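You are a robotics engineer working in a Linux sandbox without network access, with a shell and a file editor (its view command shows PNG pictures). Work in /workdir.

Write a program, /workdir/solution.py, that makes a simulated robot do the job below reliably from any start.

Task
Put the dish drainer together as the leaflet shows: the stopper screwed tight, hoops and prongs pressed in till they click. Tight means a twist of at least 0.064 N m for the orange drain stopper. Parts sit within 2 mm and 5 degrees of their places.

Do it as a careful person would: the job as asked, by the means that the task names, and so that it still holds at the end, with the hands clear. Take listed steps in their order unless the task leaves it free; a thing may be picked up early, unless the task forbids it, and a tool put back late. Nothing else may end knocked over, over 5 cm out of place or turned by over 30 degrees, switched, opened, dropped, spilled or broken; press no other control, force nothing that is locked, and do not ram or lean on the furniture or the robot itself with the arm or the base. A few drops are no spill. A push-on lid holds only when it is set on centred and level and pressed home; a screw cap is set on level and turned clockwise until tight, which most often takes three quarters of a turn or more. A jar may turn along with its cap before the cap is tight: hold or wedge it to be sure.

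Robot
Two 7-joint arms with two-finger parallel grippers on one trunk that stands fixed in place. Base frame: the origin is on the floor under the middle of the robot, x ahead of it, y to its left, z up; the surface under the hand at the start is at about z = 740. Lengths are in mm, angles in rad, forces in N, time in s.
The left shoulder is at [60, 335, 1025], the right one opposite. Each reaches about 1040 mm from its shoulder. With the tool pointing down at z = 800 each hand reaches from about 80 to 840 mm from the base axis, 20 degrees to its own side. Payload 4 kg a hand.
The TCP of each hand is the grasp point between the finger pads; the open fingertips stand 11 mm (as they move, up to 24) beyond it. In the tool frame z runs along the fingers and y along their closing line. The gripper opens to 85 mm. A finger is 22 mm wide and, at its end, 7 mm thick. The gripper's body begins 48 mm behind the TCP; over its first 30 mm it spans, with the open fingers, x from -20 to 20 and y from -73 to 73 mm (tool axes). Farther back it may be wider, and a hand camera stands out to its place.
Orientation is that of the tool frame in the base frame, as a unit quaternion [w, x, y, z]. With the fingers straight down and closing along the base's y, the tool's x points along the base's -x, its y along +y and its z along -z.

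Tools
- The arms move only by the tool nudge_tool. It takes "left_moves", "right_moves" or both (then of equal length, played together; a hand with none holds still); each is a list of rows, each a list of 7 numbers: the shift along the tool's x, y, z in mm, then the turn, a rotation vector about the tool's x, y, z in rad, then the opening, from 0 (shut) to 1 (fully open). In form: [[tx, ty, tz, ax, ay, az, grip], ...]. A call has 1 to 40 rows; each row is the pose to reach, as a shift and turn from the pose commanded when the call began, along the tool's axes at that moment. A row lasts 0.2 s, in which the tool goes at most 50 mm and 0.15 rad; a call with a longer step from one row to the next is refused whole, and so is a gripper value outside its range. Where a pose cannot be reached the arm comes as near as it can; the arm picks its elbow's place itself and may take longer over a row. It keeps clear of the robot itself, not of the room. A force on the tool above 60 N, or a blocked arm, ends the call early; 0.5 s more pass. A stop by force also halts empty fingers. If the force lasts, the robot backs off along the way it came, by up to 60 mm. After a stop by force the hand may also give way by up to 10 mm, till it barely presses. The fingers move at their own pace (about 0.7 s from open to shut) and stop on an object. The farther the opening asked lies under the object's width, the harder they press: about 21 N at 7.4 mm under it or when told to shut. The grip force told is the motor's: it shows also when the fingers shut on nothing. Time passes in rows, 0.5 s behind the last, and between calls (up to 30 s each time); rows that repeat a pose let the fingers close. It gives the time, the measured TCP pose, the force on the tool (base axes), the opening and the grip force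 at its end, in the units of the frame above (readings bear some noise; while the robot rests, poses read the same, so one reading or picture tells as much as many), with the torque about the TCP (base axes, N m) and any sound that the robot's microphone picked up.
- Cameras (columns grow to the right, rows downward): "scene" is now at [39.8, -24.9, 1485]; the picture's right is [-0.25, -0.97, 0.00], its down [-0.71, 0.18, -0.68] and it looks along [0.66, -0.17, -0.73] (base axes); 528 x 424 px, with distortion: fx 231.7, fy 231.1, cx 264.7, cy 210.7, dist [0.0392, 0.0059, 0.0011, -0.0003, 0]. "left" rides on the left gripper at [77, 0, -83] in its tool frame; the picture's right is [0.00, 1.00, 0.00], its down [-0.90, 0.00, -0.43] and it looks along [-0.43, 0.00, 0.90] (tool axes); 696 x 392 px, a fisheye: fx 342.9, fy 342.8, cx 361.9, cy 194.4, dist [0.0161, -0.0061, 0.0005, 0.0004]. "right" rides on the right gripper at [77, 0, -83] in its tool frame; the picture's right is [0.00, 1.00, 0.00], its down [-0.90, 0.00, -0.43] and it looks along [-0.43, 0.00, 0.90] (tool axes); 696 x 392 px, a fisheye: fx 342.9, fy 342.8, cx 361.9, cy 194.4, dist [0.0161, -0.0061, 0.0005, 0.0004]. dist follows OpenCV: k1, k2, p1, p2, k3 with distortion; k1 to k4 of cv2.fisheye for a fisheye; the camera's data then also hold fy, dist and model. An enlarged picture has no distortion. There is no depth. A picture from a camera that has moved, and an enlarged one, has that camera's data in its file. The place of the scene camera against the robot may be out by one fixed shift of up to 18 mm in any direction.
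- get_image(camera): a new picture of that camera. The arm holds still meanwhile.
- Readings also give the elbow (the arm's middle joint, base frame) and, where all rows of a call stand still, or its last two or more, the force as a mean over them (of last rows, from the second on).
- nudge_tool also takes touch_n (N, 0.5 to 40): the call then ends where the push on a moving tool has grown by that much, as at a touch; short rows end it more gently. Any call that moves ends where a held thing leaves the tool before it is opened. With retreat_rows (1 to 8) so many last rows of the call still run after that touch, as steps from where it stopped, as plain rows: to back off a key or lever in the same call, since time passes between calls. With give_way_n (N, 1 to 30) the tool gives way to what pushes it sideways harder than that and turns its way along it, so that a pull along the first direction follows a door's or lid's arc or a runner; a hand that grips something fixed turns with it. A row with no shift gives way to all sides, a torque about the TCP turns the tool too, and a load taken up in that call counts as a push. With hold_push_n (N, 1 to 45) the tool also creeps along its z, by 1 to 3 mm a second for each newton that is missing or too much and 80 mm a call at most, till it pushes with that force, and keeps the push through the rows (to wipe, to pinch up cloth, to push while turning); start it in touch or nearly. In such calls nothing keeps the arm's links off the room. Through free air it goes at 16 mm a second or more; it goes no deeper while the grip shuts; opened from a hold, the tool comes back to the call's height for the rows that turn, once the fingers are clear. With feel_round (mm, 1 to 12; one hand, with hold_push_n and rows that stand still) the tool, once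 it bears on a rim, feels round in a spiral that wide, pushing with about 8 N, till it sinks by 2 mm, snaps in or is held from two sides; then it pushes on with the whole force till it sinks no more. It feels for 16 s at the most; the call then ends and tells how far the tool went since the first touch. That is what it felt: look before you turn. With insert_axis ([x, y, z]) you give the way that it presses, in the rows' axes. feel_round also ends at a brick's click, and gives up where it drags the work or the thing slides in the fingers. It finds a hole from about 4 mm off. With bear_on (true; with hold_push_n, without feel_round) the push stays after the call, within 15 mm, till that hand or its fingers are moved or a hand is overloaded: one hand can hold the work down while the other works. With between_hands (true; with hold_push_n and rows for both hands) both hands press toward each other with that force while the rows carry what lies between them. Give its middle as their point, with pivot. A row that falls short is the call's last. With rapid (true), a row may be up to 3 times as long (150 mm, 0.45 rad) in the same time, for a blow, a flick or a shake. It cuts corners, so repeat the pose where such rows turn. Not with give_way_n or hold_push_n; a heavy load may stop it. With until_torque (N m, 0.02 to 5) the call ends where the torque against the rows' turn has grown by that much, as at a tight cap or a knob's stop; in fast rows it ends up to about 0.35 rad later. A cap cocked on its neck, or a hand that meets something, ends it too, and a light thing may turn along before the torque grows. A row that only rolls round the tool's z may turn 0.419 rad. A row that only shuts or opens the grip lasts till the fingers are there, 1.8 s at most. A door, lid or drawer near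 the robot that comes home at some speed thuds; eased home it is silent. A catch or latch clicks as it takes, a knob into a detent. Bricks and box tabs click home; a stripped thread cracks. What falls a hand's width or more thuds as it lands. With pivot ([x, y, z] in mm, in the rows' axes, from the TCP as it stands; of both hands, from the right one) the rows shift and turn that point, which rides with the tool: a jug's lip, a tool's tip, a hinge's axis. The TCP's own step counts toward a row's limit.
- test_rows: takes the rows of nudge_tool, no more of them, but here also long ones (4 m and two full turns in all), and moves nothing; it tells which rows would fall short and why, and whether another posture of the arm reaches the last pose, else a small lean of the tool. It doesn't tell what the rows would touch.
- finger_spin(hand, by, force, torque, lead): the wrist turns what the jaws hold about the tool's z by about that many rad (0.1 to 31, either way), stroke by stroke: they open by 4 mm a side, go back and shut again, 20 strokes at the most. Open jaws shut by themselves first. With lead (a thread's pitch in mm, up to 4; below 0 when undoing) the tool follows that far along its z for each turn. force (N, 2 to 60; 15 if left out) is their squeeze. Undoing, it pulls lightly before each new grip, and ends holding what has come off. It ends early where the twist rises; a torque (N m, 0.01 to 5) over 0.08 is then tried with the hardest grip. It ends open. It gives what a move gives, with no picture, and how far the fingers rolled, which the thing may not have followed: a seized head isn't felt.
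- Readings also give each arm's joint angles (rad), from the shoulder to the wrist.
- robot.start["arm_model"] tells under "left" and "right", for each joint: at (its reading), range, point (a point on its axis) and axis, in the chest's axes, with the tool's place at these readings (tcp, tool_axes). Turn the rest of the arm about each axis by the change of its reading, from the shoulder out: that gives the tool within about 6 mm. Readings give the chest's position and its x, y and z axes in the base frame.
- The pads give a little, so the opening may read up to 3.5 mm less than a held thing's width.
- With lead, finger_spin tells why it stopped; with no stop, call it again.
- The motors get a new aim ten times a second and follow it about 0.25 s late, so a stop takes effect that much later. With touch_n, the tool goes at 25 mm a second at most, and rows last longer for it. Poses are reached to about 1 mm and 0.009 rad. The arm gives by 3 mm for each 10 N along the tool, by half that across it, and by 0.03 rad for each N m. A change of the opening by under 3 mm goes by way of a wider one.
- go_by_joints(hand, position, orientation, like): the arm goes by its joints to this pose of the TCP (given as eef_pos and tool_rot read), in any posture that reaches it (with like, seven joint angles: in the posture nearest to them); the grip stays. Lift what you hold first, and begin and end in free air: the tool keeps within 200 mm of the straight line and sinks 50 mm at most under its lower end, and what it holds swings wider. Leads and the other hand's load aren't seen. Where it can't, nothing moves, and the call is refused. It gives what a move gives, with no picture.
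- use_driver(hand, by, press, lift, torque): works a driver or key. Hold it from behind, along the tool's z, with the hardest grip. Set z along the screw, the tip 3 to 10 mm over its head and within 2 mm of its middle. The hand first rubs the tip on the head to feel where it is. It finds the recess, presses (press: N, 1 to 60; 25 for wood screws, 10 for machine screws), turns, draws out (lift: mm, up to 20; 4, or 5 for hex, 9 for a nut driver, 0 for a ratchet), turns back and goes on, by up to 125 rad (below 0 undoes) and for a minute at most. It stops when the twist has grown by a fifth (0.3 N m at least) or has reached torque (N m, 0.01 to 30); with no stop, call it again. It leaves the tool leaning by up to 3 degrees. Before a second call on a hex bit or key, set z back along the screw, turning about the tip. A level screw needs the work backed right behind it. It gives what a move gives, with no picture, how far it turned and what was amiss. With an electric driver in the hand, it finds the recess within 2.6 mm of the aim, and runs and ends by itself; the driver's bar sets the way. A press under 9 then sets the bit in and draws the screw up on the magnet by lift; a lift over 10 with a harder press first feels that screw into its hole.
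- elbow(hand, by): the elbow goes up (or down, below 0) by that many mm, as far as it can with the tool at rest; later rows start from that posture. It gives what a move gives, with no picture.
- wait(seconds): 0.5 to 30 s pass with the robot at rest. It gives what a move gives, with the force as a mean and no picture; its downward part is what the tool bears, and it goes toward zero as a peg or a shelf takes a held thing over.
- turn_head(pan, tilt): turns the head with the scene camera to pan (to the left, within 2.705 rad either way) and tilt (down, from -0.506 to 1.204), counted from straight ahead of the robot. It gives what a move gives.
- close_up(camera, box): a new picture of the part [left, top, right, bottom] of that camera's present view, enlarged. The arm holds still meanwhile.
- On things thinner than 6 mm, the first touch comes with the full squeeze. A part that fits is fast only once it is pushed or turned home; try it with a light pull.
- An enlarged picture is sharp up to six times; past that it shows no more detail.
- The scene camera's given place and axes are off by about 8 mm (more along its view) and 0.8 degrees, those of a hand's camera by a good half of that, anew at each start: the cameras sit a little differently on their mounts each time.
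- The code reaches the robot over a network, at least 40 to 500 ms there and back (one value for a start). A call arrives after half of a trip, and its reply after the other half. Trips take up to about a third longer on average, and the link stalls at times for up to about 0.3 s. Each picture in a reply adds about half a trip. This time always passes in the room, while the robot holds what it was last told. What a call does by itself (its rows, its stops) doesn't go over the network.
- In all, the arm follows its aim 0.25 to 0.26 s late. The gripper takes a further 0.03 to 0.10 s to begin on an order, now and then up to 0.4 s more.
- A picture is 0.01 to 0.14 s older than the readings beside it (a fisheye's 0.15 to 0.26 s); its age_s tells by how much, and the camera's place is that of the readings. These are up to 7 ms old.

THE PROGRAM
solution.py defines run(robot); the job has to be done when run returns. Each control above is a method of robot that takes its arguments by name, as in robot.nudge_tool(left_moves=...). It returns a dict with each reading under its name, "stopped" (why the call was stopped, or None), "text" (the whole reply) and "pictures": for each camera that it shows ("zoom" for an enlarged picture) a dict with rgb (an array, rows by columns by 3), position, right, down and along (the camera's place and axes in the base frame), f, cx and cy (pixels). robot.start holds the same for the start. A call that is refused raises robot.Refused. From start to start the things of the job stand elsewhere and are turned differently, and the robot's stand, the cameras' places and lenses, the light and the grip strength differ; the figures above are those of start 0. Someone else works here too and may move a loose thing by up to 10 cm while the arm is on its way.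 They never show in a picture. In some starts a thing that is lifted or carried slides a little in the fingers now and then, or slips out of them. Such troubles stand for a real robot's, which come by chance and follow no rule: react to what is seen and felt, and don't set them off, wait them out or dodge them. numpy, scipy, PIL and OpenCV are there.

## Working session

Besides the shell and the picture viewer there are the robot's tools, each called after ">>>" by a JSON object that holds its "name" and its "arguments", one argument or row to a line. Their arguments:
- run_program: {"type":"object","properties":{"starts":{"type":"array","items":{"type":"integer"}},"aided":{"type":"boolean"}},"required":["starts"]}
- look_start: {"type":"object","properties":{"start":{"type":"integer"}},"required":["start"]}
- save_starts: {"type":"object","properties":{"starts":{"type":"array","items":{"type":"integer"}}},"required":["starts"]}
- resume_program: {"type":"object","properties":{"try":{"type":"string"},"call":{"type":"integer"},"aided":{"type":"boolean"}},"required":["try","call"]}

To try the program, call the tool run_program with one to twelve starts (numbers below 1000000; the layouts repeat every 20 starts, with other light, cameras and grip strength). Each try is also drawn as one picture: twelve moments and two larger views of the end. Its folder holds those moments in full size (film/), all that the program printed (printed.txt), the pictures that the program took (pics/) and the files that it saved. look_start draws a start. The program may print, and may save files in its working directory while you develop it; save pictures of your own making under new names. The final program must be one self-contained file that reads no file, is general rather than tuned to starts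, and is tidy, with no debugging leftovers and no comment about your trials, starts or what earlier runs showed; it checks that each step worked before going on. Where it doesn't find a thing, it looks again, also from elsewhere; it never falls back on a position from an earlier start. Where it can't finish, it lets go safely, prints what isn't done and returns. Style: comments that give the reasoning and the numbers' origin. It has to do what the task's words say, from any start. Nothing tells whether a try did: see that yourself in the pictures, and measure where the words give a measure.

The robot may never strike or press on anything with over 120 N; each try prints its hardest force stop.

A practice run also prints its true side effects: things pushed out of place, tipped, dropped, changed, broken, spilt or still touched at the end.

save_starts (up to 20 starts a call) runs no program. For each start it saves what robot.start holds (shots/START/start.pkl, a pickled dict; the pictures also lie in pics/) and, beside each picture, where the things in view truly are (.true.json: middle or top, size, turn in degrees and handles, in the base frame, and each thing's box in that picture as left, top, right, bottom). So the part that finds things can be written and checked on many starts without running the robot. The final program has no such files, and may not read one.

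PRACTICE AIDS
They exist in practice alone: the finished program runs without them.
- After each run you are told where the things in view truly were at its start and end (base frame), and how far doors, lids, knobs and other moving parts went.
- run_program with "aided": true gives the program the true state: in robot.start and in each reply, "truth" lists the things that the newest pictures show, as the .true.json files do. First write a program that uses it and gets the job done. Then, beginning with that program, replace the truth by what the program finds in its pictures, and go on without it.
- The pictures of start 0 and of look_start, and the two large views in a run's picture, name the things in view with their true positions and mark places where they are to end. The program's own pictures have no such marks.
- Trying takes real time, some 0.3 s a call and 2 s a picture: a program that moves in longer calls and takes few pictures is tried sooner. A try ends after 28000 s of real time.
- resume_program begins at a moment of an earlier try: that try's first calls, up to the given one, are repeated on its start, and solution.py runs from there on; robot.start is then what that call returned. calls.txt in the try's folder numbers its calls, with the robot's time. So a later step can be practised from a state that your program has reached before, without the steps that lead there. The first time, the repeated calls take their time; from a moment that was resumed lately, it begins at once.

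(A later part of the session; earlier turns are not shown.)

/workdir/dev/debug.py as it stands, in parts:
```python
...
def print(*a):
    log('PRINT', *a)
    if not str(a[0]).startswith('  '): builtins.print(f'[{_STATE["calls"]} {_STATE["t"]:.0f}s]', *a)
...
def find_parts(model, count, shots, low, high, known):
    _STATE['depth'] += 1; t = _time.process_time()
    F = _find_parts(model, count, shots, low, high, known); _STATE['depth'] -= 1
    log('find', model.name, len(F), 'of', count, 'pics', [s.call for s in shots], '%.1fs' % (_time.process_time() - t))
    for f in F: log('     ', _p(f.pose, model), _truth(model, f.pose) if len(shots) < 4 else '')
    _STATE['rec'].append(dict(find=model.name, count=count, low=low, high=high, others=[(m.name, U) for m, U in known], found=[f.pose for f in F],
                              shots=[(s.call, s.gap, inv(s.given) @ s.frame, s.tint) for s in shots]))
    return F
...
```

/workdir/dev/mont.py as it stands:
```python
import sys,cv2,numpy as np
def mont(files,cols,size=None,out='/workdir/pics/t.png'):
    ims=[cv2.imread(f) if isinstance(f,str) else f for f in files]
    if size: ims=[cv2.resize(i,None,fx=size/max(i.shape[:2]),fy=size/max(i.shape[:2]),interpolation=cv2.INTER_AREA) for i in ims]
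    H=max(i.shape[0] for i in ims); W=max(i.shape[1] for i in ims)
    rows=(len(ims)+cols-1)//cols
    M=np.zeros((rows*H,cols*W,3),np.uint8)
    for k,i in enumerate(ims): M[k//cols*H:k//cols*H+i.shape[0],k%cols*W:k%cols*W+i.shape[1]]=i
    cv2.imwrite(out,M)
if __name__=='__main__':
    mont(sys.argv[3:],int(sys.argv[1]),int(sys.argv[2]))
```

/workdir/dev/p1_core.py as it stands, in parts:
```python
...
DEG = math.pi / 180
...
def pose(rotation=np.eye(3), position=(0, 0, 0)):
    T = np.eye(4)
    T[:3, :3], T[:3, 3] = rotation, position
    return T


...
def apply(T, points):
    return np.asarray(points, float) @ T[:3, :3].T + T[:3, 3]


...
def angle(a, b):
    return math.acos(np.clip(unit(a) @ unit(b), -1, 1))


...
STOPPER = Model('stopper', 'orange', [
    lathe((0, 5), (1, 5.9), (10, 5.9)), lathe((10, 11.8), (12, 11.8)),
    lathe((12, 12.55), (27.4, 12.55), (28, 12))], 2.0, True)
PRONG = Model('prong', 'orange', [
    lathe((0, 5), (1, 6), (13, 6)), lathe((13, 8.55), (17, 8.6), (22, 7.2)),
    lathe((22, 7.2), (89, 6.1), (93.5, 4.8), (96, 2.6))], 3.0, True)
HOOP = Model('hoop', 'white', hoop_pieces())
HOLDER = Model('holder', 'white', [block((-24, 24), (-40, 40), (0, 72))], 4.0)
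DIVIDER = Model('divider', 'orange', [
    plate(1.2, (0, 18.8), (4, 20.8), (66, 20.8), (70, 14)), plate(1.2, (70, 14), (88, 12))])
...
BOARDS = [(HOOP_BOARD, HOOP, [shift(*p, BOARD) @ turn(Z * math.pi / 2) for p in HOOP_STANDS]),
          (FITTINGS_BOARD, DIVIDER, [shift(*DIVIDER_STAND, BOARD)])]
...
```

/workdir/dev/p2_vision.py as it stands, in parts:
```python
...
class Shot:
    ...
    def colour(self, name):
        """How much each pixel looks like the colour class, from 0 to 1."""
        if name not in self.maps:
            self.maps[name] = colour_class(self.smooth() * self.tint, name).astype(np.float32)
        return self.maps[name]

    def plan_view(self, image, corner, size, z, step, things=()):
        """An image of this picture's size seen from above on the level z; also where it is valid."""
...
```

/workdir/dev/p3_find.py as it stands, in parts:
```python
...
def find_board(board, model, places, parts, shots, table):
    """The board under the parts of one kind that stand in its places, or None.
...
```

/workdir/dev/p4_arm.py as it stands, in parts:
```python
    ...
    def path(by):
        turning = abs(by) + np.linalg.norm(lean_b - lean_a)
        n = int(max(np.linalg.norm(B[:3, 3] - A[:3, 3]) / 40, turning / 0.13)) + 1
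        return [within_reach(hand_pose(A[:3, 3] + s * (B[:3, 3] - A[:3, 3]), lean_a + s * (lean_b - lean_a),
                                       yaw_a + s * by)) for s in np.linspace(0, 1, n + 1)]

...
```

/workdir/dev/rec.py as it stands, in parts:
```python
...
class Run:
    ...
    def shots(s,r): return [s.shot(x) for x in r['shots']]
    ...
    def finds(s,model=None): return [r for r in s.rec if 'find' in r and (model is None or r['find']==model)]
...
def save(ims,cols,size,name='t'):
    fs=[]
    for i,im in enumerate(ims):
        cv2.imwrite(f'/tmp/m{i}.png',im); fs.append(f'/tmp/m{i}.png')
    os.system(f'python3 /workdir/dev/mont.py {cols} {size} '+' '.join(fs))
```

>>> {"name": "run_program", "arguments": {
  "starts": [30,31,32,33,34,35,36,37,38,39],
  "aided": true
}}

```text
start 30: the program ran to its end; ended at 82 s after 64 calls; force stops 0; side effects: none; picture: runs/014_start30/film.png
truly, at the start (base frame, mm): teal drainer base middle [497.0, -270.0, 751.0], turned 169.0 degrees; white cutlery holder middle [512.0, -580.0, 782.0], turned -160.0 degrees; orange cutlery divider middle [325.0, -529.0, 793.0], turned -80.0 degrees; white plate hoop middle [429.0, 172.0, 791.0], turned -81.0 degrees; white plate hoop middle [435.0, 131.0, 791.0], turned -81.0 degrees; white plate hoop middle [442.0, 89.0, 791.0], turned -81.0 degrees; white plate hoop middle [449.0, 48.0, 791.0], turned -81.0 degrees; white plate hoop middle [455.0, 6.0, 791.0], turned -81.0 degrees; white plate hoop middle [462.0, -35.0, 791.0], turned -81.0 degrees; orange glass prong middle [337.0, 143.0, 797.0], turned 99.0 degrees; orange glass prong middle [347.0, 83.0, 797.0], turned 99.0 degrees; orange glass prong middle [356.0, 24.0, 797.0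], turned 99.0 degrees; orange glass prong middle [366.0, -35.0, 797.0], turned 99.0 degrees; orange drain stopper middle [469.0, -488.0, 763.0], turned 155.0 degrees; hoop board middle [411.0, 63.0, 750.0], turned -81.0 degrees; orange t-shirt middle [661.0, 379.0, 775.0], its own corners (two of the hem, then the upper outer ends) [[633.0, 345.0, 746.0], [644.0, 403.0, 745.0], [629.0, 465.0, 745.0], [698.0, 331.0, 745.0]], the middle of its top edge [677.0, 436.0, 766.0], 20% lying open
truly, at the end (base frame, mm): teal drainer base middle [497.0, -270.0, 751.0], turned 169.0 degrees; white cutlery holder middle [512.0, -580.0, 782.0], turned -160.0 degrees; orange cutlery divider middle [325.0, -529.0, 793.0], turned -80.0 degrees; white plate hoop middle [429.0, 172.0, 791.0], turned -81.0 degrees; white plate hoop middle [435.0, 131.0, 791.0], turned -81.0 degrees; white plate hoop middle [442.0, 89.0, 791.0], turned -81.0 degrees; white plate hoop middle [449.0, 48.0, 791.0], turned -81.0 degrees; white plate hoop middle [455.0, 6.0, 791.0], turned -81.0 degrees; white plate hoop middle [462.0, -35.0, 791.0], turned -81.0 degrees; orange glass prong middle [337.0, 143.0, 797.0], turned 99.0 degrees; orange glass prong middle [347.0, 83.0, 797.0], turned 99.0 degrees; orange glass prong middle [356.0, 24.0, 797.0], turned 99.0 degrees; orange glass prong middle [366.0, -35.0, 797.0], turned 99.0 degrees; orange drain stopper middle [469.0, -488.0, 763.0], turned 155.0 degrees; fittings board middle [391.0, -553.0, 754.0], turned -80.0 degrees; dish cloth middle [366.0, 394.0, 740.0], its own corners [[238.0, 524.0, 741.0], [234.0, 275.0, 741.0], [487.0, 268.0, 741.0], [491.0, 518.0, 741.0]], 100% lying open

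start 31: the program ran to its end; ended at 115 s after 62 calls; force stops 0; side effects: none; picture: runs/014_start31/film.png
truly, at the start (base frame, mm): teal drainer base middle [417.0, -297.0, 751.0], turned 156.0 degrees; white cutlery holder middle [412.0, -701.0, 782.0], turned 129.0 degrees; orange cutlery divider middle [336.0, -536.0, 793.0], turned -106.0 degrees; white plate hoop middle [411.0, 179.0, 791.0], turned -86.0 degrees; white plate hoop middle [414.0, 137.0, 791.0], turned -86.0 degrees; white plate hoop middle [417.0, 95.0, 791.0], turned -86.0 degrees; white plate hoop middle [420.0, 54.0, 791.0], turned -86.0 degrees; white plate hoop middle [423.0, 12.0, 791.0], turned -86.0 degrees; white plate hoop middle [426.0, -30.0, 791.0], turned -86.0 degrees; orange glass prong middle [317.0, 157.0, 797.0], turned 94.0 degrees; orange glass prong middle [322.0, 98.0, 797.0], turned 94.0 degrees; orange glass prong middle [326.0, 38.0, 797.0], turned 94.0 degrees; orange glass prong middle [330.0, -22.0, 797.0], turned 94.0 degrees; orange drain stopper middle [237.0, -550.0, 754.0], turned -101.0 degrees; hoop board middle [384.0, 72.0, 750.0], turned -86.0 degrees; orange t-shirt middle [661.0, 379.0, 775.0], its own corners (two of the hem, then the upper outer ends) [[633.0, 345.0, 746.0], [644.0, 403.0, 745.0], [629.0, 465.0, 745.0], [698.0, 331.0, 745.0]], the middle of its top edge [677.0, 436.0, 766.0], 20% lying open
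truly, at the end (base frame, mm): teal drainer base middle [417.0, -297.0, 751.0], turned 156.0 degrees; white cutlery holder middle [412.0, -701.0, 782.0], turned 129.0 degrees; orange cutlery divider middle [336.0, -536.0, 793.0], turned -106.0 degrees; white plate hoop middle [411.0, 179.0, 791.0], turned -86.0 degrees; white plate hoop middle [414.0, 137.0, 791.0], turned -86.0 degrees; white plate hoop middle [417.0, 95.0, 791.0], turned -86.0 degrees; white plate hoop middle [420.0, 54.0, 791.0], turned -86.0 degrees; white plate hoop middle [423.0, 12.0, 791.0], turned -86.0 degrees; white plate hoop middle [426.0, -30.0, 791.0], turned -86.0 degrees; orange glass prong middle [317.0, 157.0, 797.0], turned 94.0 degrees; orange glass prong middle [322.0, 98.0, 797.0], turned 94.0 degrees; orange glass prong middle [326.0, 38.0, 797.0], turned 94.0 degrees; orange glass prong middle [330.0, -22.0, 797.0], turned 94.0 degrees; orange drain stopper middle [237.0, -550.0, 754.0], turned -101.0 degrees; hoop board middle [384.0, 72.0, 750.0], turned -86.0 degrees; dish cloth middle [366.0, 394.0, 740.0], its own corners [[238.0, 524.0, 741.0], [234.0, 275.0, 741.0], [487.0, 268.0, 741.0], [491.0, 518.0, 741.0]], 100% lying open

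start 32: the program ran to its end; ended at 101 s after 62 calls; force stops 0; side effects: none; picture: runs/014_start32/film.png
truly, at the start (base frame, mm): teal drainer base middle [465.0, -210.0, 751.0], turned -81.0 degrees; white cutlery holder middle [382.0, -500.0, 785.0], turned 3.0 degrees; orange cutlery divider middle [327.0, -517.0, 793.0], turned -74.0 degrees; white plate hoop middle [444.0, 211.0, 791.0], turned -100.0 degrees; white plate hoop middle [437.0, 169.0, 791.0], turned -100.0 degrees; white plate hoop middle [429.0, 128.0, 791.0], turned -100.0 degrees; white plate hoop middle [422.0, 87.0, 791.0], turned -100.0 degrees; white plate hoop middle [414.0, 45.0, 791.0], turned -100.0 degrees; white plate hoop middle [407.0, 4.0, 791.0], turned -100.0 degrees; orange glass prong middle [348.0, 213.0, 797.0], turned 80.0 degrees; orange glass prong middle [337.0, 154.0, 797.0], turned 80.0 degrees; orange glass prong middle [327.0, 95.0, 797.0], turned 80.0 degrees; orange glass prong middle [316.0, 36.0, 797.0], turned 80.0 degrees; orange drain stopper middle [501.0, -508.0, 752.0], turned -107.0 degrees; hoop board middle [391.0, 114.0, 750.0], turned -100.0 degrees; dish drainer leaflet middle [764.0, -82.0, 873.0], turned -80.0 degrees
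truly, at the end (base frame, mm): teal drainer base middle [465.0, -210.0, 751.0], turned -81.0 degrees; white cutlery holder middle [382.0, -500.0, 785.0], turned 3.0 degrees; orange cutlery divider middle [327.0, -517.0, 793.0], turned -74.0 degrees; white plate hoop middle [444.0, 211.0, 791.0], turned -100.0 degrees; white plate hoop middle [437.0, 169.0, 791.0], turned -100.0 degrees; white plate hoop middle [429.0, 128.0, 791.0], turned -100.0 degrees; white plate hoop middle [422.0, 87.0, 791.0], turned -100.0 degrees; white plate hoop middle [414.0, 45.0, 791.0], turned -100.0 degrees; white plate hoop middle [407.0, 4.0, 791.0], turned -100.0 degrees; orange glass prong middle [348.0, 213.0, 797.0], turned 80.0 degrees; orange glass prong middle [337.0, 154.0, 797.0], turned 80.0 degrees; orange glass prong middle [327.0, 95.0, 797.0], turned 80.0 degrees; orange glass prong middle [316.0, 36.0, 797.0], turned 80.0 degrees; orange drain stopper middle [501.0, -508.0, 752.0], turned -107.0 degrees; hoop board middle [391.0, 114.0, 750.0], turned -100.0 degrees; dish cloth middle [366.0, 444.0, 740.0], its own corners [[238.0, 574.0, 741.0], [234.0, 325.0, 741.0], [487.0, 318.0, 741.0], [491.0, 568.0, 741.0]], 100% lying open

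start 33: the program ran to its end; ended at 113 s after 62 calls; force stops 0; side effects: none; picture: runs/014_start33/film.png
truly, at the start (base frame, mm): teal drainer base middle [435.0, -204.0, 751.0], turned 91.0 degrees; white cutlery holder middle [246.0, -485.0, 776.0], turned 175.0 degrees; orange cutlery divider middle [354.0, -544.0, 793.0], turned -60.0 degrees; white plate hoop middle [443.0, 224.0, 791.0], turned -94.0 degrees; white plate hoop middle [440.0, 182.0, 791.0], turned -94.0 degrees; white plate hoop middle [437.0, 140.0, 791.0], turned -94.0 degrees; white plate hoop middle [434.0, 98.0, 791.0], turned -94.0 degrees; white plate hoop middle [431.0, 57.0, 791.0], turned -94.0 degrees; white plate hoop middle [429.0, 15.0, 791.0], turned -94.0 degrees; orange glass prong middle [347.0, 216.0, 797.0], turned 86.0 degrees; orange glass prong middle [343.0, 156.0, 797.0], turned 86.0 degrees; orange glass prong middle [339.0, 96.0, 797.0], turned 86.0 degrees; orange glass prong middle [335.0, 36.0, 797.0], turned 86.0 degrees; orange drain stopper middle [488.0, -392.0, 754.0], turned -137.0 degrees; hoop board middle [401.0, 122.0, 750.0], turned -94.0 degrees; dish drainer leaflet middle [762.0, -174.0, 873.0], turned -93.0 degrees
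truly, at the end (base frame, mm): teal drainer base middle [435.0, -204.0, 751.0], turned 91.0 degrees; white cutlery holder middle [246.0, -485.0, 776.0], turned 175.0 degrees; orange cutlery divider middle [354.0, -544.0, 793.0], turned -60.0 degrees; white plate hoop middle [443.0, 224.0, 791.0], turned -94.0 degrees; white plate hoop middle [440.0, 182.0, 791.0], turned -94.0 degrees; white plate hoop middle [437.0, 140.0, 791.0], turned -94.0 degrees; white plate hoop middle [434.0, 98.0, 791.0], turned -94.0 degrees; white plate hoop middle [431.0, 57.0, 791.0], turned -94.0 degrees; white plate hoop middle [429.0, 15.0, 791.0], turned -94.0 degrees; orange glass prong middle [347.0, 216.0, 797.0], turned 86.0 degrees; orange glass prong middle [343.0, 156.0, 797.0], turned 86.0 degrees; orange glass prong middle [339.0, 96.0, 797.0], turned 86.0 degrees; orange glass prong middle [335.0, 36.0, 797.0], turned 86.0 degrees; orange drain stopper middle [488.0, -392.0, 754.0], turned -137.0 degrees; hoop board middle [401.0, 122.0, 750.0], turned -94.0 degrees; dish cloth middle [366.0, 444.0, 740.0], its own corners [[238.0, 574.0, 741.0], [234.0, 325.0, 741.0], [487.0, 318.0, 741.0], [491.0, 568.0, 741.0]], 100% lying open

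start 34: the program ran to its end; ended at 82 s after 58 calls; force stops 0; side effects: none; picture: runs/014_start34/film.png
truly, at the start (base frame, mm): teal drainer base middle [500.0, -334.0, 751.0], turned -158.0 degrees; white cutlery holder middle [468.0, -632.0, 785.0], turned 17.0 degrees; orange cutlery divider middle [409.0, -559.0, 793.0], turned -102.0 degrees; white plate hoop middle [496.0, 136.0, 791.0], turned -93.0 degrees; white plate hoop middle [494.0, 94.0, 791.0], turned -93.0 degrees; white plate hoop middle [492.0, 52.0, 791.0], turned -93.0 degrees; white plate hoop middle [490.0, 11.0, 791.0], turned -93.0 degrees; white plate hoop middle [488.0, -31.0, 791.0], turned -93.0 degrees; white plate hoop middle [486.0, -73.0, 791.0], turned -93.0 degrees; orange glass prong middle [401.0, 126.0, 797.0], turned 87.0 degrees; orange glass prong middle [398.0, 66.0, 797.0], turned 87.0 degrees; orange glass prong middle [394.0, 6.0, 797.0], turned 87.0 degrees; orange glass prong middle [391.0, -54.0, 797.0], turned 87.0 degrees; orange drain stopper middle [290.0, -438.0, 754.0], turned -150.0 degrees; hoop board middle [456.0, 33.0, 750.0], turned -93.0 degrees; dish cloth middle [416.0, 344.0, 740.0], its own corners [[288.0, 474.0, 741.0], [284.0, 225.0, 741.0], [537.0, 218.0, 741.0], [541.0, 468.0, 741.0]], 100% lying open
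truly, at the end (base frame, mm): teal drainer base middle [500.0, -334.0, 751.0], turned -158.0 degrees; white cutlery holder middle [468.0, -632.0, 785.0], turned 17.0 degrees; orange cutlery divider middle [409.0, -559.0, 793.0], turned -102.0 degrees; white plate hoop middle [496.0, 136.0, 791.0], turned -93.0 degrees; white plate hoop middle [494.0, 94.0, 791.0], turned -93.0 degrees; white plate hoop middle [492.0, 52.0, 791.0], turned -93.0 degrees; white plate hoop middle [490.0, 11.0, 791.0], turned -93.0 degrees; white plate hoop middle [488.0, -31.0, 791.0], turned -93.0 degrees; white plate hoop middle [486.0, -73.0, 791.0], turned -93.0 degrees; orange glass prong middle [401.0, 126.0, 797.0], turned 87.0 degrees; orange glass prong middle [398.0, 66.0, 797.0], turned 87.0 degrees; orange glass prong middle [394.0, 6.0, 797.0], turned 87.0 degrees; orange glass prong middle [391.0, -54.0, 797.0], turned 87.0 degrees; orange drain stopper middle [290.0, -438.0, 754.0], turned -150.0 degrees; hoop board middle [456.0, 33.0, 750.0], turned -93.0 degrees

start 35: the program ran to its end; ended at 110 s after 62 calls; force stops 0; side effects: none; picture: runs/014_start35/film.png
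truly, at the start (base frame, mm): teal drainer base middle [411.0, -198.0, 751.0], turned -90.0 degrees; white cutlery holder middle [256.0, -348.0, 776.0], turned 161.0 degrees; orange cutlery divider middle [363.0, -497.0, 793.0], turned -77.0 degrees; white plate hoop middle [418.0, 231.0, 791.0], turned -94.0 degrees; white plate hoop middle [415.0, 189.0, 791.0], turned -94.0 degrees; white plate hoop middle [412.0, 147.0, 791.0], turned -94.0 degrees; white plate hoop middle [409.0, 105.0, 791.0], turned -94.0 degrees; white plate hoop middle [406.0, 63.0, 791.0], turned -94.0 degrees; white plate hoop middle [404.0, 22.0, 791.0], turned -94.0 degrees; orange glass prong middle [322.0, 222.0, 797.0], turned 86.0 degrees; orange glass prong middle [318.0, 163.0, 797.0], turned 86.0 degrees; orange glass prong middle [314.0, 103.0, 797.0], turned 86.0 degrees; orange glass prong middle [310.0, 43.0, 797.0], turned 86.0 degrees; orange drain stopper middle [509.0, -377.0, 754.0], turned 170.0 degrees; orange t-shirt middle [661.0, 429.0, 775.0], its own corners (two of the hem, then the upper outer ends) [[633.0, 395.0, 746.0], [644.0, 453.0, 745.0], [629.0, 515.0, 745.0], [698.0, 381.0, 745.0]], the middle of its top edge [677.0, 486.0, 766.0], 20% lying open; blue washing tub middle [650.0, 430.0, 775.0], turned -90.0 degrees
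truly, at the end (base frame, mm): teal drainer base middle [411.0, -198.0, 751.0], turned -90.0 degrees; white cutlery holder middle [256.0, -348.0, 776.0], turned 161.0 degrees; white plate hoop middle [418.0, 231.0, 791.0], turned -94.0 degrees; white plate hoop middle [415.0, 189.0, 791.0], turned -94.0 degrees; white plate hoop middle [412.0, 147.0, 791.0], turned -94.0 degrees; white plate hoop middle [409.0, 105.0, 791.0], turned -94.0 degrees; white plate hoop middle [406.0, 63.0, 791.0], turned -94.0 degrees; white plate hoop middle [404.0, 22.0, 791.0], turned -94.0 degrees; orange glass prong middle [322.0, 222.0, 797.0], turned 86.0 degrees; orange glass prong middle [318.0, 163.0, 797.0], turned 86.0 degrees; orange glass prong middle [314.0, 103.0, 797.0], turned 86.0 degrees; orange glass prong middle [310.0, 43.0, 797.0], turned 86.0 degrees; hoop board middle [376.0, 129.0, 750.0], turned -94.0 degrees; dish cloth middle [366.0, 444.0, 740.0], its own corners [[238.0, 574.0, 741.0], [234.0, 325.0, 741.0], [487.0, 318.0, 741.0], [491.0, 568.0, 741.0]], 100% lying open

start 36: the program ran to its end; ended at 109 s after 62 calls; force stops 0; side effects: none; picture: runs/014_start36/film.png
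truly, at the start (base frame, mm): teal drainer base middle [505.0, -313.0, 751.0], turned -16.0 degrees; white cutlery holder middle [497.0, -635.0, 785.0], turned -49.0 degrees; orange cutlery divider middle [383.0, -540.0, 793.0], turned -97.0 degrees; white plate hoop middle [510.0, 112.0, 791.0], turned -93.0 degrees; white plate hoop middle [508.0, 71.0, 791.0], turned -93.0 degrees; white plate hoop middle [506.0, 29.0, 791.0], turned -93.0 degrees; white plate hoop middle [504.0, -13.0, 791.0], turned -93.0 degrees; white plate hoop middle [502.0, -55.0, 791.0], turned -93.0 degrees; white plate hoop middle [500.0, -97.0, 791.0], turned -93.0 degrees; orange glass prong middle [414.0, 102.0, 797.0], turned 87.0 degrees; orange glass prong middle [412.0, 42.0, 797.0], turned 87.0 degrees; orange glass prong middle [409.0, -18.0, 797.0], turned 87.0 degrees; orange glass prong middle [406.0, -78.0, 797.0], turned 87.0 degrees; orange drain stopper middle [291.0, -512.0, 754.0], turned 178.0 degrees; hoop board middle [470.0, 9.0, 750.0], turned -93.0 degrees; fittings board middle [439.0, -582.0, 754.0], turned -97.0 degrees
truly, at the end (base frame, mm): teal drainer base middle [505.0, -313.0, 751.0], turned -16.0 degrees; white cutlery holder middle [497.0, -635.0, 785.0], turned -49.0 degrees; orange cutlery divider middle [383.0, -540.0, 793.0], turned -97.0 degrees; white plate hoop middle [510.0, 112.0, 791.0], turned -93.0 degrees; white plate hoop middle [508.0, 71.0, 791.0], turned -93.0 degrees; white plate hoop middle [506.0, 29.0, 791.0], turned -93.0 degrees; white plate hoop middle [504.0, -13.0, 791.0], turned -93.0 degrees; white plate hoop middle [502.0, -55.0, 791.0], turned -93.0 degrees; white plate hoop middle [500.0, -97.0, 791.0], turned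 -93.0 degrees; orange glass prong middle [414.0, 102.0, 797.0], turned 87.0 degrees; orange glass prong middle [412.0, 42.0, 797.0], turned 87.0 degrees; orange glass prong middle [409.0, -18.0, 797.0], turned 87.0 degrees; orange glass prong middle [406.0, -78.0, 797.0], turned 87.0 degrees; orange drain stopper middle [291.0, -512.0, 754.0], turned 178.0 degrees; hoop board middle [470.0, 9.0, 750.0], turned -93.0 degrees; dish cloth middle [416.0, 344.0, 740.0], its own corners [[289.0, 474.0, 741.0], [284.0, 225.0, 741.0], [537.0, 218.0, 741.0], [541.0, 467.0, 741.0]], 100% lying open

start 37: the program ran to its end; ended at 92 s after 58 calls; force stops 0; side effects: none; picture: runs/014_start37/film.png
truly, at the start (base frame, mm): teal drainer base middle [509.0, -200.0, 751.0], turned 90.0 degrees; white cutlery holder middle [341.0, -266.0, 776.0], turned -55.0 degrees; orange cutlery divider middle [339.0, -456.0, 793.0], turned -107.0 degrees; white plate hoop middle [414.0, 213.0, 791.0], turned -85.0 degrees; white plate hoop middle [417.0, 172.0, 791.0], turned -85.0 degrees; white plate hoop middle [421.0, 130.0, 791.0], turned -85.0 degrees; white plate hoop middle [425.0, 88.0, 791.0], turned -85.0 degrees; white plate hoop middle [428.0, 46.0, 791.0], turned -85.0 degrees; white plate hoop middle [432.0, 4.0, 791.0], turned -85.0 degrees; orange glass prong middle [320.0, 190.0, 797.0], turned 95.0 degrees; orange glass prong middle [326.0, 131.0, 797.0], turned 95.0 degrees; orange glass prong middle [331.0, 71.0, 797.0], turned 95.0 degrees; orange glass prong middle [336.0, 11.0, 797.0], turned 95.0 degrees; orange drain stopper middle [425.0, -590.0, 763.0], turned -18.0 degrees; hoop board middle [388.0, 106.0, 750.0], turned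 -85.0 degrees; dish drainer leaflet middle [772.0, -151.0, 873.0], turned -85.0 degrees
truly, at the end (base frame, mm): teal drainer base middle [509.0, -200.0, 751.0], turned 90.0 degrees; white cutlery holder middle [341.0, -266.0, 776.0], turned -55.0 degrees; orange cutlery divider middle [339.0, -456.0, 793.0], turned -107.0 degrees; white plate hoop middle [414.0, 213.0, 791.0], turned -85.0 degrees; white plate hoop middle [417.0, 172.0, 791.0], turned -85.0 degrees; white plate hoop middle [421.0, 130.0, 791.0], turned -85.0 degrees; white plate hoop middle [425.0, 88.0, 791.0], turned -85.0 degrees; white plate hoop middle [428.0, 46.0, 791.0], turned -85.0 degrees; white plate hoop middle [432.0, 4.0, 791.0], turned -85.0 degrees; orange glass prong middle [320.0, 190.0, 797.0], turned 95.0 degrees; orange glass prong middle [326.0, 131.0, 797.0], turned 95.0 degrees; orange glass prong middle [331.0, 71.0, 797.0], turned 95.0 degrees; orange glass prong middle [336.0, 11.0, 797.0], turned 95.0 degrees; orange drain stopper middle [425.0, -590.0, 763.0], turned -18.0 degrees; hoop board middle [388.0, 106.0, 750.0], turned -85.0 degrees; dish cloth middle [366.0, 444.0, 740.0], its own corners [[238.0, 574.0, 741.0], [234.0, 325.0, 741.0], [487.0, 318.0, 741.0], [491.0, 568.0, 741.0]], 100% lying open

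start 38: the program ran to its end; ended at 126 s after 62 calls; force stops 0; side effects: none; picture: runs/014_start38/film.png
truly, at the start (base frame, mm): teal drainer base middle [517.0, -219.0, 751.0], turned 2.0 degrees; white cutlery holder middle [458.0, -667.0, 776.0], turned -76.0 degrees; orange cutlery divider middle [381.0, -498.0, 793.0], turned -80.0 degrees; white plate hoop middle [496.0, 179.0, 791.0], turned -87.0 degrees; white plate hoop middle [498.0, 137.0, 791.0], turned -87.0 degrees; white plate hoop middle [501.0, 95.0, 791.0], turned -87.0 degrees; white plate hoop middle [503.0, 53.0, 791.0], turned -87.0 degrees; white plate hoop middle [505.0, 11.0, 791.0], turned -87.0 degrees; white plate hoop middle [507.0, -31.0, 791.0], turned -87.0 degrees; orange glass prong middle [402.0, 158.0, 797.0], turned 93.0 degrees; orange glass prong middle [405.0, 99.0, 797.0], turned 93.0 degrees; orange glass prong middle [408.0, 39.0, 797.0], turned 93.0 degrees; orange glass prong middle [412.0, -21.0, 797.0], turned 93.0 degrees; orange drain stopper middle [287.0, -495.0, 754.0], turned -170.0 degrees; hoop board middle [467.0, 72.0, 750.0], turned -87.0 degrees; dish cloth middle [416.0, 394.0, 740.0], its own corners [[288.0, 524.0, 741.0], [284.0, 275.0, 741.0], [537.0, 268.0, 741.0], [541.0, 518.0, 741.0]], 100% lying open
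truly, at the end (base frame, mm): teal drainer base middle [517.0, -219.0, 751.0], turned 2.0 degrees; white cutlery holder middle [458.0, -667.0, 776.0], turned -76.0 degrees; orange cutlery divider middle [381.0, -498.0, 793.0], turned -80.0 degrees; white plate hoop middle [496.0, 179.0, 791.0], turned -87.0 degrees; white plate hoop middle [498.0, 137.0, 791.0], turned -87.0 degrees; white plate hoop middle [501.0, 95.0, 791.0], turned -87.0 degrees; white plate hoop middle [503.0, 53.0, 791.0], turned -87.0 degrees; white plate hoop middle [505.0, 11.0, 791.0], turned -87.0 degrees; white plate hoop middle [507.0, -31.0, 791.0], turned -87.0 degrees; orange glass prong middle [402.0, 158.0, 797.0], turned 93.0 degrees; orange glass prong middle [405.0, 99.0, 797.0], turned 93.0 degrees; orange glass prong middle [408.0, 39.0, 797.0], turned 93.0 degrees; orange glass prong middle [412.0, -21.0, 797.0], turned 93.0 degrees; orange drain stopper middle [287.0, -495.0, 754.0], turned -170.0 degrees; hoop board middle [467.0, 72.0, 750.0], turned -87.0 degrees; dish cloth middle [416.0, 394.0, 740.0], its own corners [[288.0, 524.0, 741.0], [284.0, 275.0, 741.0], [537.0, 268.0, 741.0], [541.0, 518.0, 741.0]], 100% lying open

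start 39: the program ran to its end; ended at 92 s after 58 calls; force stops 0; side effects: none; picture: runs/014_start39/film.png
truly, at the start (base frame, mm): teal drainer base middle [589.0, -200.0, 751.0], turned 178.0 degrees; white cutlery holder middle [484.0, -451.0, 782.0], turned 80.0 degrees; orange cutlery divider middle [423.0, -526.0, 793.0], turned -80.0 degrees; white plate hoop middle [544.0, 170.0, 791.0], turned -86.0 degrees; white plate hoop middle [547.0, 128.0, 791.0], turned -86.0 degrees; white plate hoop middle [550.0, 86.0, 791.0], turned -86.0 degrees; white plate hoop middle [553.0, 44.0, 791.0], turned -86.0 degrees; white plate hoop middle [556.0, 3.0, 791.0], turned -86.0 degrees; white plate hoop middle [559.0, -39.0, 791.0], turned -86.0 degrees; orange glass prong middle [450.0, 148.0, 797.0], turned 94.0 degrees; orange glass prong middle [454.0, 89.0, 797.0], turned 94.0 degrees; orange glass prong middle [459.0, 29.0, 797.0], turned 94.0 degrees; orange glass prong middle [463.0, -31.0, 797.0], turned 94.0 degrees; orange drain stopper middle [642.0, -503.0, 754.0], turned -50.0 degrees; hoop board middle [516.0, 63.0, 750.0], turned -86.0 degrees; fittings board middle [488.0, -550.0, 754.0], turned -80.0 degrees
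truly, at the end (base frame, mm): teal drainer base middle [589.0, -200.0, 751.0], turned 178.0 degrees; white cutlery holder middle [484.0, -451.0, 782.0], turned 80.0 degrees; orange cutlery divider middle [423.0, -526.0, 793.0], turned -80.0 degrees; white plate hoop middle [544.0, 170.0, 791.0], turned -86.0 degrees; white plate hoop middle [547.0, 128.0, 791.0], turned -86.0 degrees; white plate hoop middle [550.0, 86.0, 791.0], turned -86.0 degrees; white plate hoop middle [553.0, 44.0, 791.0], turned -86.0 degrees; white plate hoop middle [556.0, 3.0, 791.0], turned -86.0 degrees; white plate hoop middle [559.0, -39.0, 791.0], turned -86.0 degrees; orange glass prong middle [450.0, 148.0, 797.0], turned 94.0 degrees; orange glass prong middle [454.0, 89.0, 797.0], turned 94.0 degrees; orange glass prong middle [459.0, 29.0, 797.0], turned 94.0 degrees; orange glass prong middle [463.0, -31.0, 797.0], turned 94.0 degrees; orange drain stopper middle [642.0, -503.0, 754.0], turned -50.0 degrees; hoop board middle [516.0, 63.0, 750.0], turned -86.0 degrees; dish cloth middle [466.0, 394.0, 740.0], its own corners [[339.0, 524.0, 741.0], [334.0, 275.0, 741.0], [587.0, 268.0, 741.0], [591.0, 517.0, 741.0]], 100% lying open
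```

```bash
cd /workdir; grep -h -e calibrate -e Trace -e PRINT runs/01[34]_*/log.txt | cut -c1-200
```

```text
[  22   34.0] calibrate [ 1.2 -1.7 -1. ] [ 0.0034 -0.0007 -0.003 ] [699.0, -230.3, 750.8] tilt 0.0 yaw 67.2 [0.94 0.92 0.93 0.94 0.99]  | err [-0.0, -0.3, -0.2] true tilt 0 yaw 67.0
[  22   35.2] calibrate [-2.7 -1.4  4.3] [-0.0013 -0.0064 -0.0022] [587.7, -242.5, 751.7] tilt 0.0 yaw 82.8 [0.97 0.88 0.9  0.96 1.  ]  | err [0.7, 0.5, 0.7] true tilt 0 yaw 83.0
[  22   39.6] calibrate [ 1.2 -2.1 -6.2] [-0.0024 -0.0007 -0.0019] [513.7, -224.4, 750.6] tilt 0.0 yaw 145.5 [0.98 0.96 0.96 0.97 0.98]  | err [-0.3, -0.4, -0.4] true tilt 0 yaw 145.0
[  22   35.6] calibrate [ 1.  -3.7  2.6] [0.0025 0.0087 0.0066] [390.5, -167.8, 751.6] tilt 0.0 yaw 86.0 [0.86 0.73 0.66 0.93 0.95]  | err [-0.5, -0.8, 0.6] true tilt 0 yaw 86.0
[  22   35.7] calibrate [-4.2  0.9  2.2] [ 0.0024 -0.0064 -0.0012] [671.8, -225.5, 751.0] tilt 0.0 yaw 88.3 [0.98 0.97 0.9  0.96 0.99]  | err [-0.2, 0.5, -0.0] true tilt 0 yaw 89.0
[  22   32.2] calibrate [-2.9 -0.4 -1.3] [-0.0018 -0.0025  0.0026] [407.9, -186.2, 750.9] tilt 0.0 yaw 178.7 [0.92 0.96 0.97 0.98 0.98]  | err [-1.1, -0.2, -0.1] true tilt 0 yaw 179.0
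[  22   34.4] calibrate [3.5 2.9 1.8] [ 0.0009  0.0031 -0.0044] [526.4, -223.9, 750.7] tilt 0.0 yaw 18.2 [0.98 0.97 0.94 0.99 0.99]  | err [-0.6, -0.9, -0.3] true tilt 0 yaw 18.0
[  22   34.5] calibrate [ 1.  -1.  -8.7] [ 0.0045 -0.0013 -0.0038] [495.4, -193.5, 750.3] tilt 0.0 yaw 178.8 [0.92 0.96 0.97 0.98 0.98]  | err [0.4, 0.5, -0.7] true tilt 0 yaw 179.0
[  22   33.9] calibrate [-1.4 -0.   6.2] [0.0071 0.0005 0.0044] [475.9, -275.6, 751.3] tilt 0.0 yaw -19.5 [0.97 0.96 0.98 0.98 1.  ]  | err [0.9, 1.4, 0.3] true tilt 0 yaw -19.0
[  22   35.2] calibrate [2.1 3.3 5.3] [-0.0027  0.006   0.0051] [511.8, -302.2, 751.0] tilt 0.0 yaw -92.2 [0.93 0.96 0.98 0.98 1.  ]  | err [0.8, 0.8, 0.0] true tilt 0 yaw -92.0
[  22   31.8] calibrate [-0.4 -4.1 -2.5] [-0.0062 -0.0048 -0.0018] [497.2, -270.3, 751.4] tilt 0.0 yaw 168.4 [0.98 0.98 0.97 0.98 0.99]  | err [0.2, -0.3, 0.4] true tilt 0 yaw 169.0
[  22   38.7] calibrate [5.5 0.2 0.4] [ 0.0023  0.0061 -0.0034] [417.8, -296.8, 752.2] tilt 0.0 yaw 156.0 [0.88 0.86 0.86 0.84 0.98]  | err [0.8, 0.2, 1.2] true tilt 0 yaw 156.0
[  22   34.0] calibrate [-0.1  1.3 -1.4] [-0.0032 -0.003  -0.0009] [464.5, -210.8, 750.7] tilt 0.0 yaw -81.1 [0.86 0.84 0.86 0.92 0.97]  | err [-0.5, -0.8, -0.3] true tilt 0 yaw -81.0
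[  22   37.4] calibrate [-2.3  0.4 -8. ] [ 0.0124 -0.0027 -0.0001] [434.1, -202.8, 750.1] tilt 0.0 yaw 90.7 [0.98 0.98 0.91 0.97 0.99]  | err [-0.9, 1.2, -0.9] true tilt 0 yaw 91.0
[  22   35.5] calibrate [-2.9  2.3  3.2] [ 0.0035 -0.0014  0.0024] [500.3, -332.6, 751.0] tilt 0.0 yaw -158.0 [0.92 0.93 0.93 0.98 0.98]  | err [0.3, 1.4, -0.0] true tilt 0 yaw -158.0
[  22   35.9] calibrate [-0.9  2.5 -2.2] [0.0026 0.0056 0.0061] [409.8, -197.4, 750.3] tilt 0.0 yaw -90.9 [0.91 0.87 0.98 0.95 1.  ]  | err [-1.2, 0.6, -0.7] true tilt 0 yaw -90.0
[  23   40.3] calibrate [0.7 2.2 7.1] [ 0.0023 -0.001  -0.0033] [506.6, -313.0, 751.3] tilt 0.0 yaw -16.2 [1.   0.98 0.96 0.94 0.97]  | err [1.6, 0.0, 0.3] true tilt 0 yaw -16.0
[  22   37.0] calibrate [-1.   1.8  8.8] [0.0044 0.0069 0.0055] [509.0, -198.4, 751.7] tilt 0.0 yaw 89.4 [0.9  0.79 0.79 0.86 0.95]  | err [0.0, 1.6, 0.7] true tilt 0 yaw 90.0
[  22   42.6] calibrate [-0.9 -0.4 -0.9] [0.0018 0.0013 0.001 ] [516.2, -219.3, 751.0] tilt 0.0 yaw 2.1 [0.98 0.97 0.96 0.99 0.99]  | err [-0.8, -0.3, -0.0] true tilt 0 yaw 2.0
[  22   37.9] calibrate [-1.1  0.7  9.3] [ 0.0004 -0.0023 -0.0016] [588.5, -200.9, 751.6] tilt 0.0 yaw 177.7 [0.94 0.86 0.8  0.97 0.98]  | err [-0.5, -0.9, 0.6] true tilt 0 yaw 178.0
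```

```bash
cd /workdir/dev; cat > t22.py <<'EOF'
from rec import *
from multiprocessing import Pool
cv2.setNumThreads(1)
def alltruth(R):
    out={}
    for r in R.rec:
        for t in r.get('truth') or []:
            if 'centre' in t:
                l=out.setdefault(t['name'],[])
                if all(np.linalg.norm(np.array(t['centre'])-u['centre'])>8 for u in l): l.append(t)
    return out
def one(name):
    R=Run(name); r=R.finds()[0]; S=R.shots(r); TR=alltruth(R); base=[x['base'] for x in R.rec if 'base' in x][0]
    line=name[-2:]; loose=[]
    for model,count in ((PRONG,4),(DIVIDER,1),(STOPPER,1),(HOLDER,1),(HOOP,6)):
        if len(sys.argv)>1 and model.name not in sys.argv[1]: continue
        t0=time.time(); F=find_parts(model,count,S,r['low'],r['high'],loose); loose+=F
        tr=[t for k,l in TR.items() if model.name in k and 'board' not in k for t in l]
        errs=[]
        for f in F:
            c=apply(f.pose,model.centre); t=min(tr,key=lambda t:np.linalg.norm(c-t['centre']))
            errs.append((np.linalg.norm(c-t['centre']),abs(angle(f.pose[:3,2],Z)/DEG-t['tilt'])))
        e=np.array(errs).reshape(-1,2); bad=len(F)<count or e[:,0].max()>3.5 or e[:,1].max()>4
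        line+=f' | {"**" if bad else ""}{model.name} {len(F)} {e[:,0].max() if len(e) else 0:.1f}mm {e[:,1].max() if len(e) else 0:.0f}d {time.time()-t0:.0f}s'
    for board,model,places in BOARDS:
        b=find_board(board,model,places,loose,S,r['low'][2])
        if b and board.name in TR:
            t=TR[board.name][0]; line+=f' | {board.name[:3]} {np.linalg.norm(b.pose[:2,3]-t["centre"][:2]):.0f}'
    return line
if __name__=='__main__':
    names=[os.path.basename(d) for d in sorted(glob.glob('/workdir/runs/01[34]_*'))]
    if len(sys.argv)>2: names=[n for n in names if n[-2:] in sys.argv[2:]]
    with Pool(2) as p:
        for l in p.imap(one,names): print(l,flush=True)
EOF
export OMP_NUM_THREADS=1 OPENBLAS_NUM_THREADS=1; python3 t22.py
```

```text
20 | prong 4 2.9mm 0d 5s | divider 1 1.1mm 0d 3s | stopper 1 2.5mm 0d 3s | **holder 0 0.0mm 0d 6s | **hoop 3 1.9mm 0d 10s | hoo 84 | fit 139
21 | prong 4 1.9mm 0d 5s | divider 1 2.5mm 0d 3s | **stopper 1 2.0mm 5d 3s | **holder 0 0.0mm 0d 6s | hoop 6 1.9mm 0d 10s | hoo 1 | fit 1
22 | prong 4 1.6mm 0d 5s | divider 1 0.7mm 0d 3s | stopper 1 1.0mm 0d 4s | holder 1 1.3mm 0d 5s | hoop 6 1.6mm 0d 10s | hoo 2 | fit 1
23 | prong 4 1.8mm 0d 4s | divider 1 1.8mm 0d 3s | stopper 1 1.7mm 0d 4s | holder 1 2.2mm 0d 6s | hoop 6 3.0mm 0d 8s | hoo 2 | fit 3
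24 | prong 4 1.8mm 0d 5s | divider 1 0.5mm 0d 4s | stopper 1 0.9mm 0d 4s | holder 1 0.9mm 0d 6s | hoop 6 2.7mm 0d 10s | hoo 1 | fit 4
25 | prong 4 1.4mm 0d 5s | divider 1 1.3mm 0d 3s | **stopper 1 0.9mm 4d 3s | holder 1 1.2mm 0d 6s | hoop 6 1.6mm 0d 9s | hoo 2 | fit 3
26 | **prong 3 4.2mm 0d 5s | divider 1 1.5mm 0d 3s | stopper 1 1.0mm 0d 3s | holder 1 1.3mm 0d 6s | **hoop 5 2.8mm 0d 11s | hoo 3 | fit 139
27 | prong 4 1.0mm 0d 4s | divider 1 1.0mm 0d 3s | stopper 1 1.0mm 0d 3s | **holder 1 400.9mm 113d 5s | hoop 6 1.4mm 0d 9s | hoo 42 | fit 1
28 | prong 4 1.4mm 0d 5s | divider 1 0.8mm 0d 3s | stopper 1 1.6mm 0d 3s | holder 1 1.8mm 0d 6s | **hoop 5 1.3mm 0d 10s | hoo 82 | fit 1
29 | **prong 4 4.0mm 0d 6s | divider 1 0.9mm 0d 3s | stopper 1 1.6mm 0d 3s | **holder 0 0.0mm 0d 7s | **hoop 4 1.2mm 0d 12s | hoo 1 | fit 1
30 | **prong 4 27.1mm 37d 5s | divider 1 1.0mm 0d 4s | stopper 1 0.7mm 0d 4s | **holder 1 3.6mm 4d 7s | **hoop 4 1.8mm 0d 12s | hoo 2 | fit 3
31 | prong 4 1.9mm 0d 5s | divider 1 1.5mm 0d 3s | stopper 1 1.3mm 0d 4s | holder 1 1.5mm 0d 6s | **hoop 5 1.6mm 0d 10s | hoo 1 | fit 1
32 | prong 4 2.8mm 0d 5s | divider 1 1.1mm 0d 3s | **stopper 1 0.7mm 8d 3s | **holder 0 0.0mm 0d 6s | **hoop 5 2.1mm 0d 9s | hoo 4 | fit 1
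33 | prong 4 1.5mm 0d 5s | divider 1 1.1mm 0d 3s | stopper 1 1.1mm 0d 2s | **holder 0 0.0mm 0d 5s | hoop 6 2.4mm 0d 10s | hoo 2 | fit 1
34 | prong 4 2.0mm 0d 5s | divider 1 1.7mm 0d 3s | stopper 1 1.9mm 0d 3s | **holder 0 0.0mm 0d 6s | hoop 6 1.9mm 0d 10s | hoo 84 | fit 1
35 | prong 4 2.4mm 0d 4s | divider 1 1.6mm 0d 3s | stopper 1 0.7mm 0d 3s | **holder 0 0.0mm 0d 6s | **hoop 6 5.4mm 90d 9s | hoo 1 | fit 2
36 | prong 4 1.7mm 0d 4s | **divider 1 4.6mm 0d 2s | stopper 1 1.3mm 0d 2s | holder 1 0.9mm 0d 6s | **hoop 5 1.6mm 0d 10s | hoo 42
37 | prong 4 1.7mm 0d 4s | divider 1 0.9mm 0d 2s | stopper 1 1.7mm 0d 3s | **holder 0 0.0mm 0d 5s | hoop 6 1.5mm 0d 10s | hoo 2 | fit 1
38 | prong 4 1.2mm 0d 4s | divider 1 0.9mm 0d 2s | stopper 1 1.6mm 3d 2s | **holder 0 0.0mm 0d 5s | **hoop 6 636.0mm 2d 10s | hoo 3 | fit 1
39 | prong 4 1.2mm 0d 4s | divider 1 1.3mm 0d 3s | stopper 1 1.8mm 0d 3s | **holder 0 0.0mm 0d 6s | hoop 6 1.5mm 0d 10s | hoo 1 | fit 1
```

```bash
cd /workdir/dev; cat > t23.py <<'EOF'
from rec import *
ims=[]
for name in sys.argv[1:]:
    R=Run('01[34]_start'+name); r=R.finds()[0]; S=R.shots(r); low,high=r['low'],r['high']
    def plan(f,z,red):
        V=[s.plan_view(f(s),low[:2],(high-low)[:2],low[2]+z,2.0) for s in S]
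        A=np.array([np.where(ok if v.ndim==2 else ok[...,None],v,np.nan) for v,ok in V])
        return np.nan_to_num(red(A,axis=0))
    import warnings; warnings.simplefilter('ignore')
    a=plan(lambda s:s.rgb,5,np.nanmedian)[:,:,::-1]
    w=plan(lambda s:s.colour('wood'),0,np.nanmean); k=plan(lambda s:s.colour('black'),16,np.nanmean); wh=plan(lambda s:s.colour('white'),75,np.nanmean)
    for im in (a,np.dstack([w]*3)*255,np.dstack([wh,wh,np.maximum(wh,k)])*255): ims.append(np.ascontiguousarray(im[::-1,::-1]).astype(np.uint8))
save(ims,3,600)
EOF
python3 t23.py 20 26 29 38
```

```text
(no output)
```

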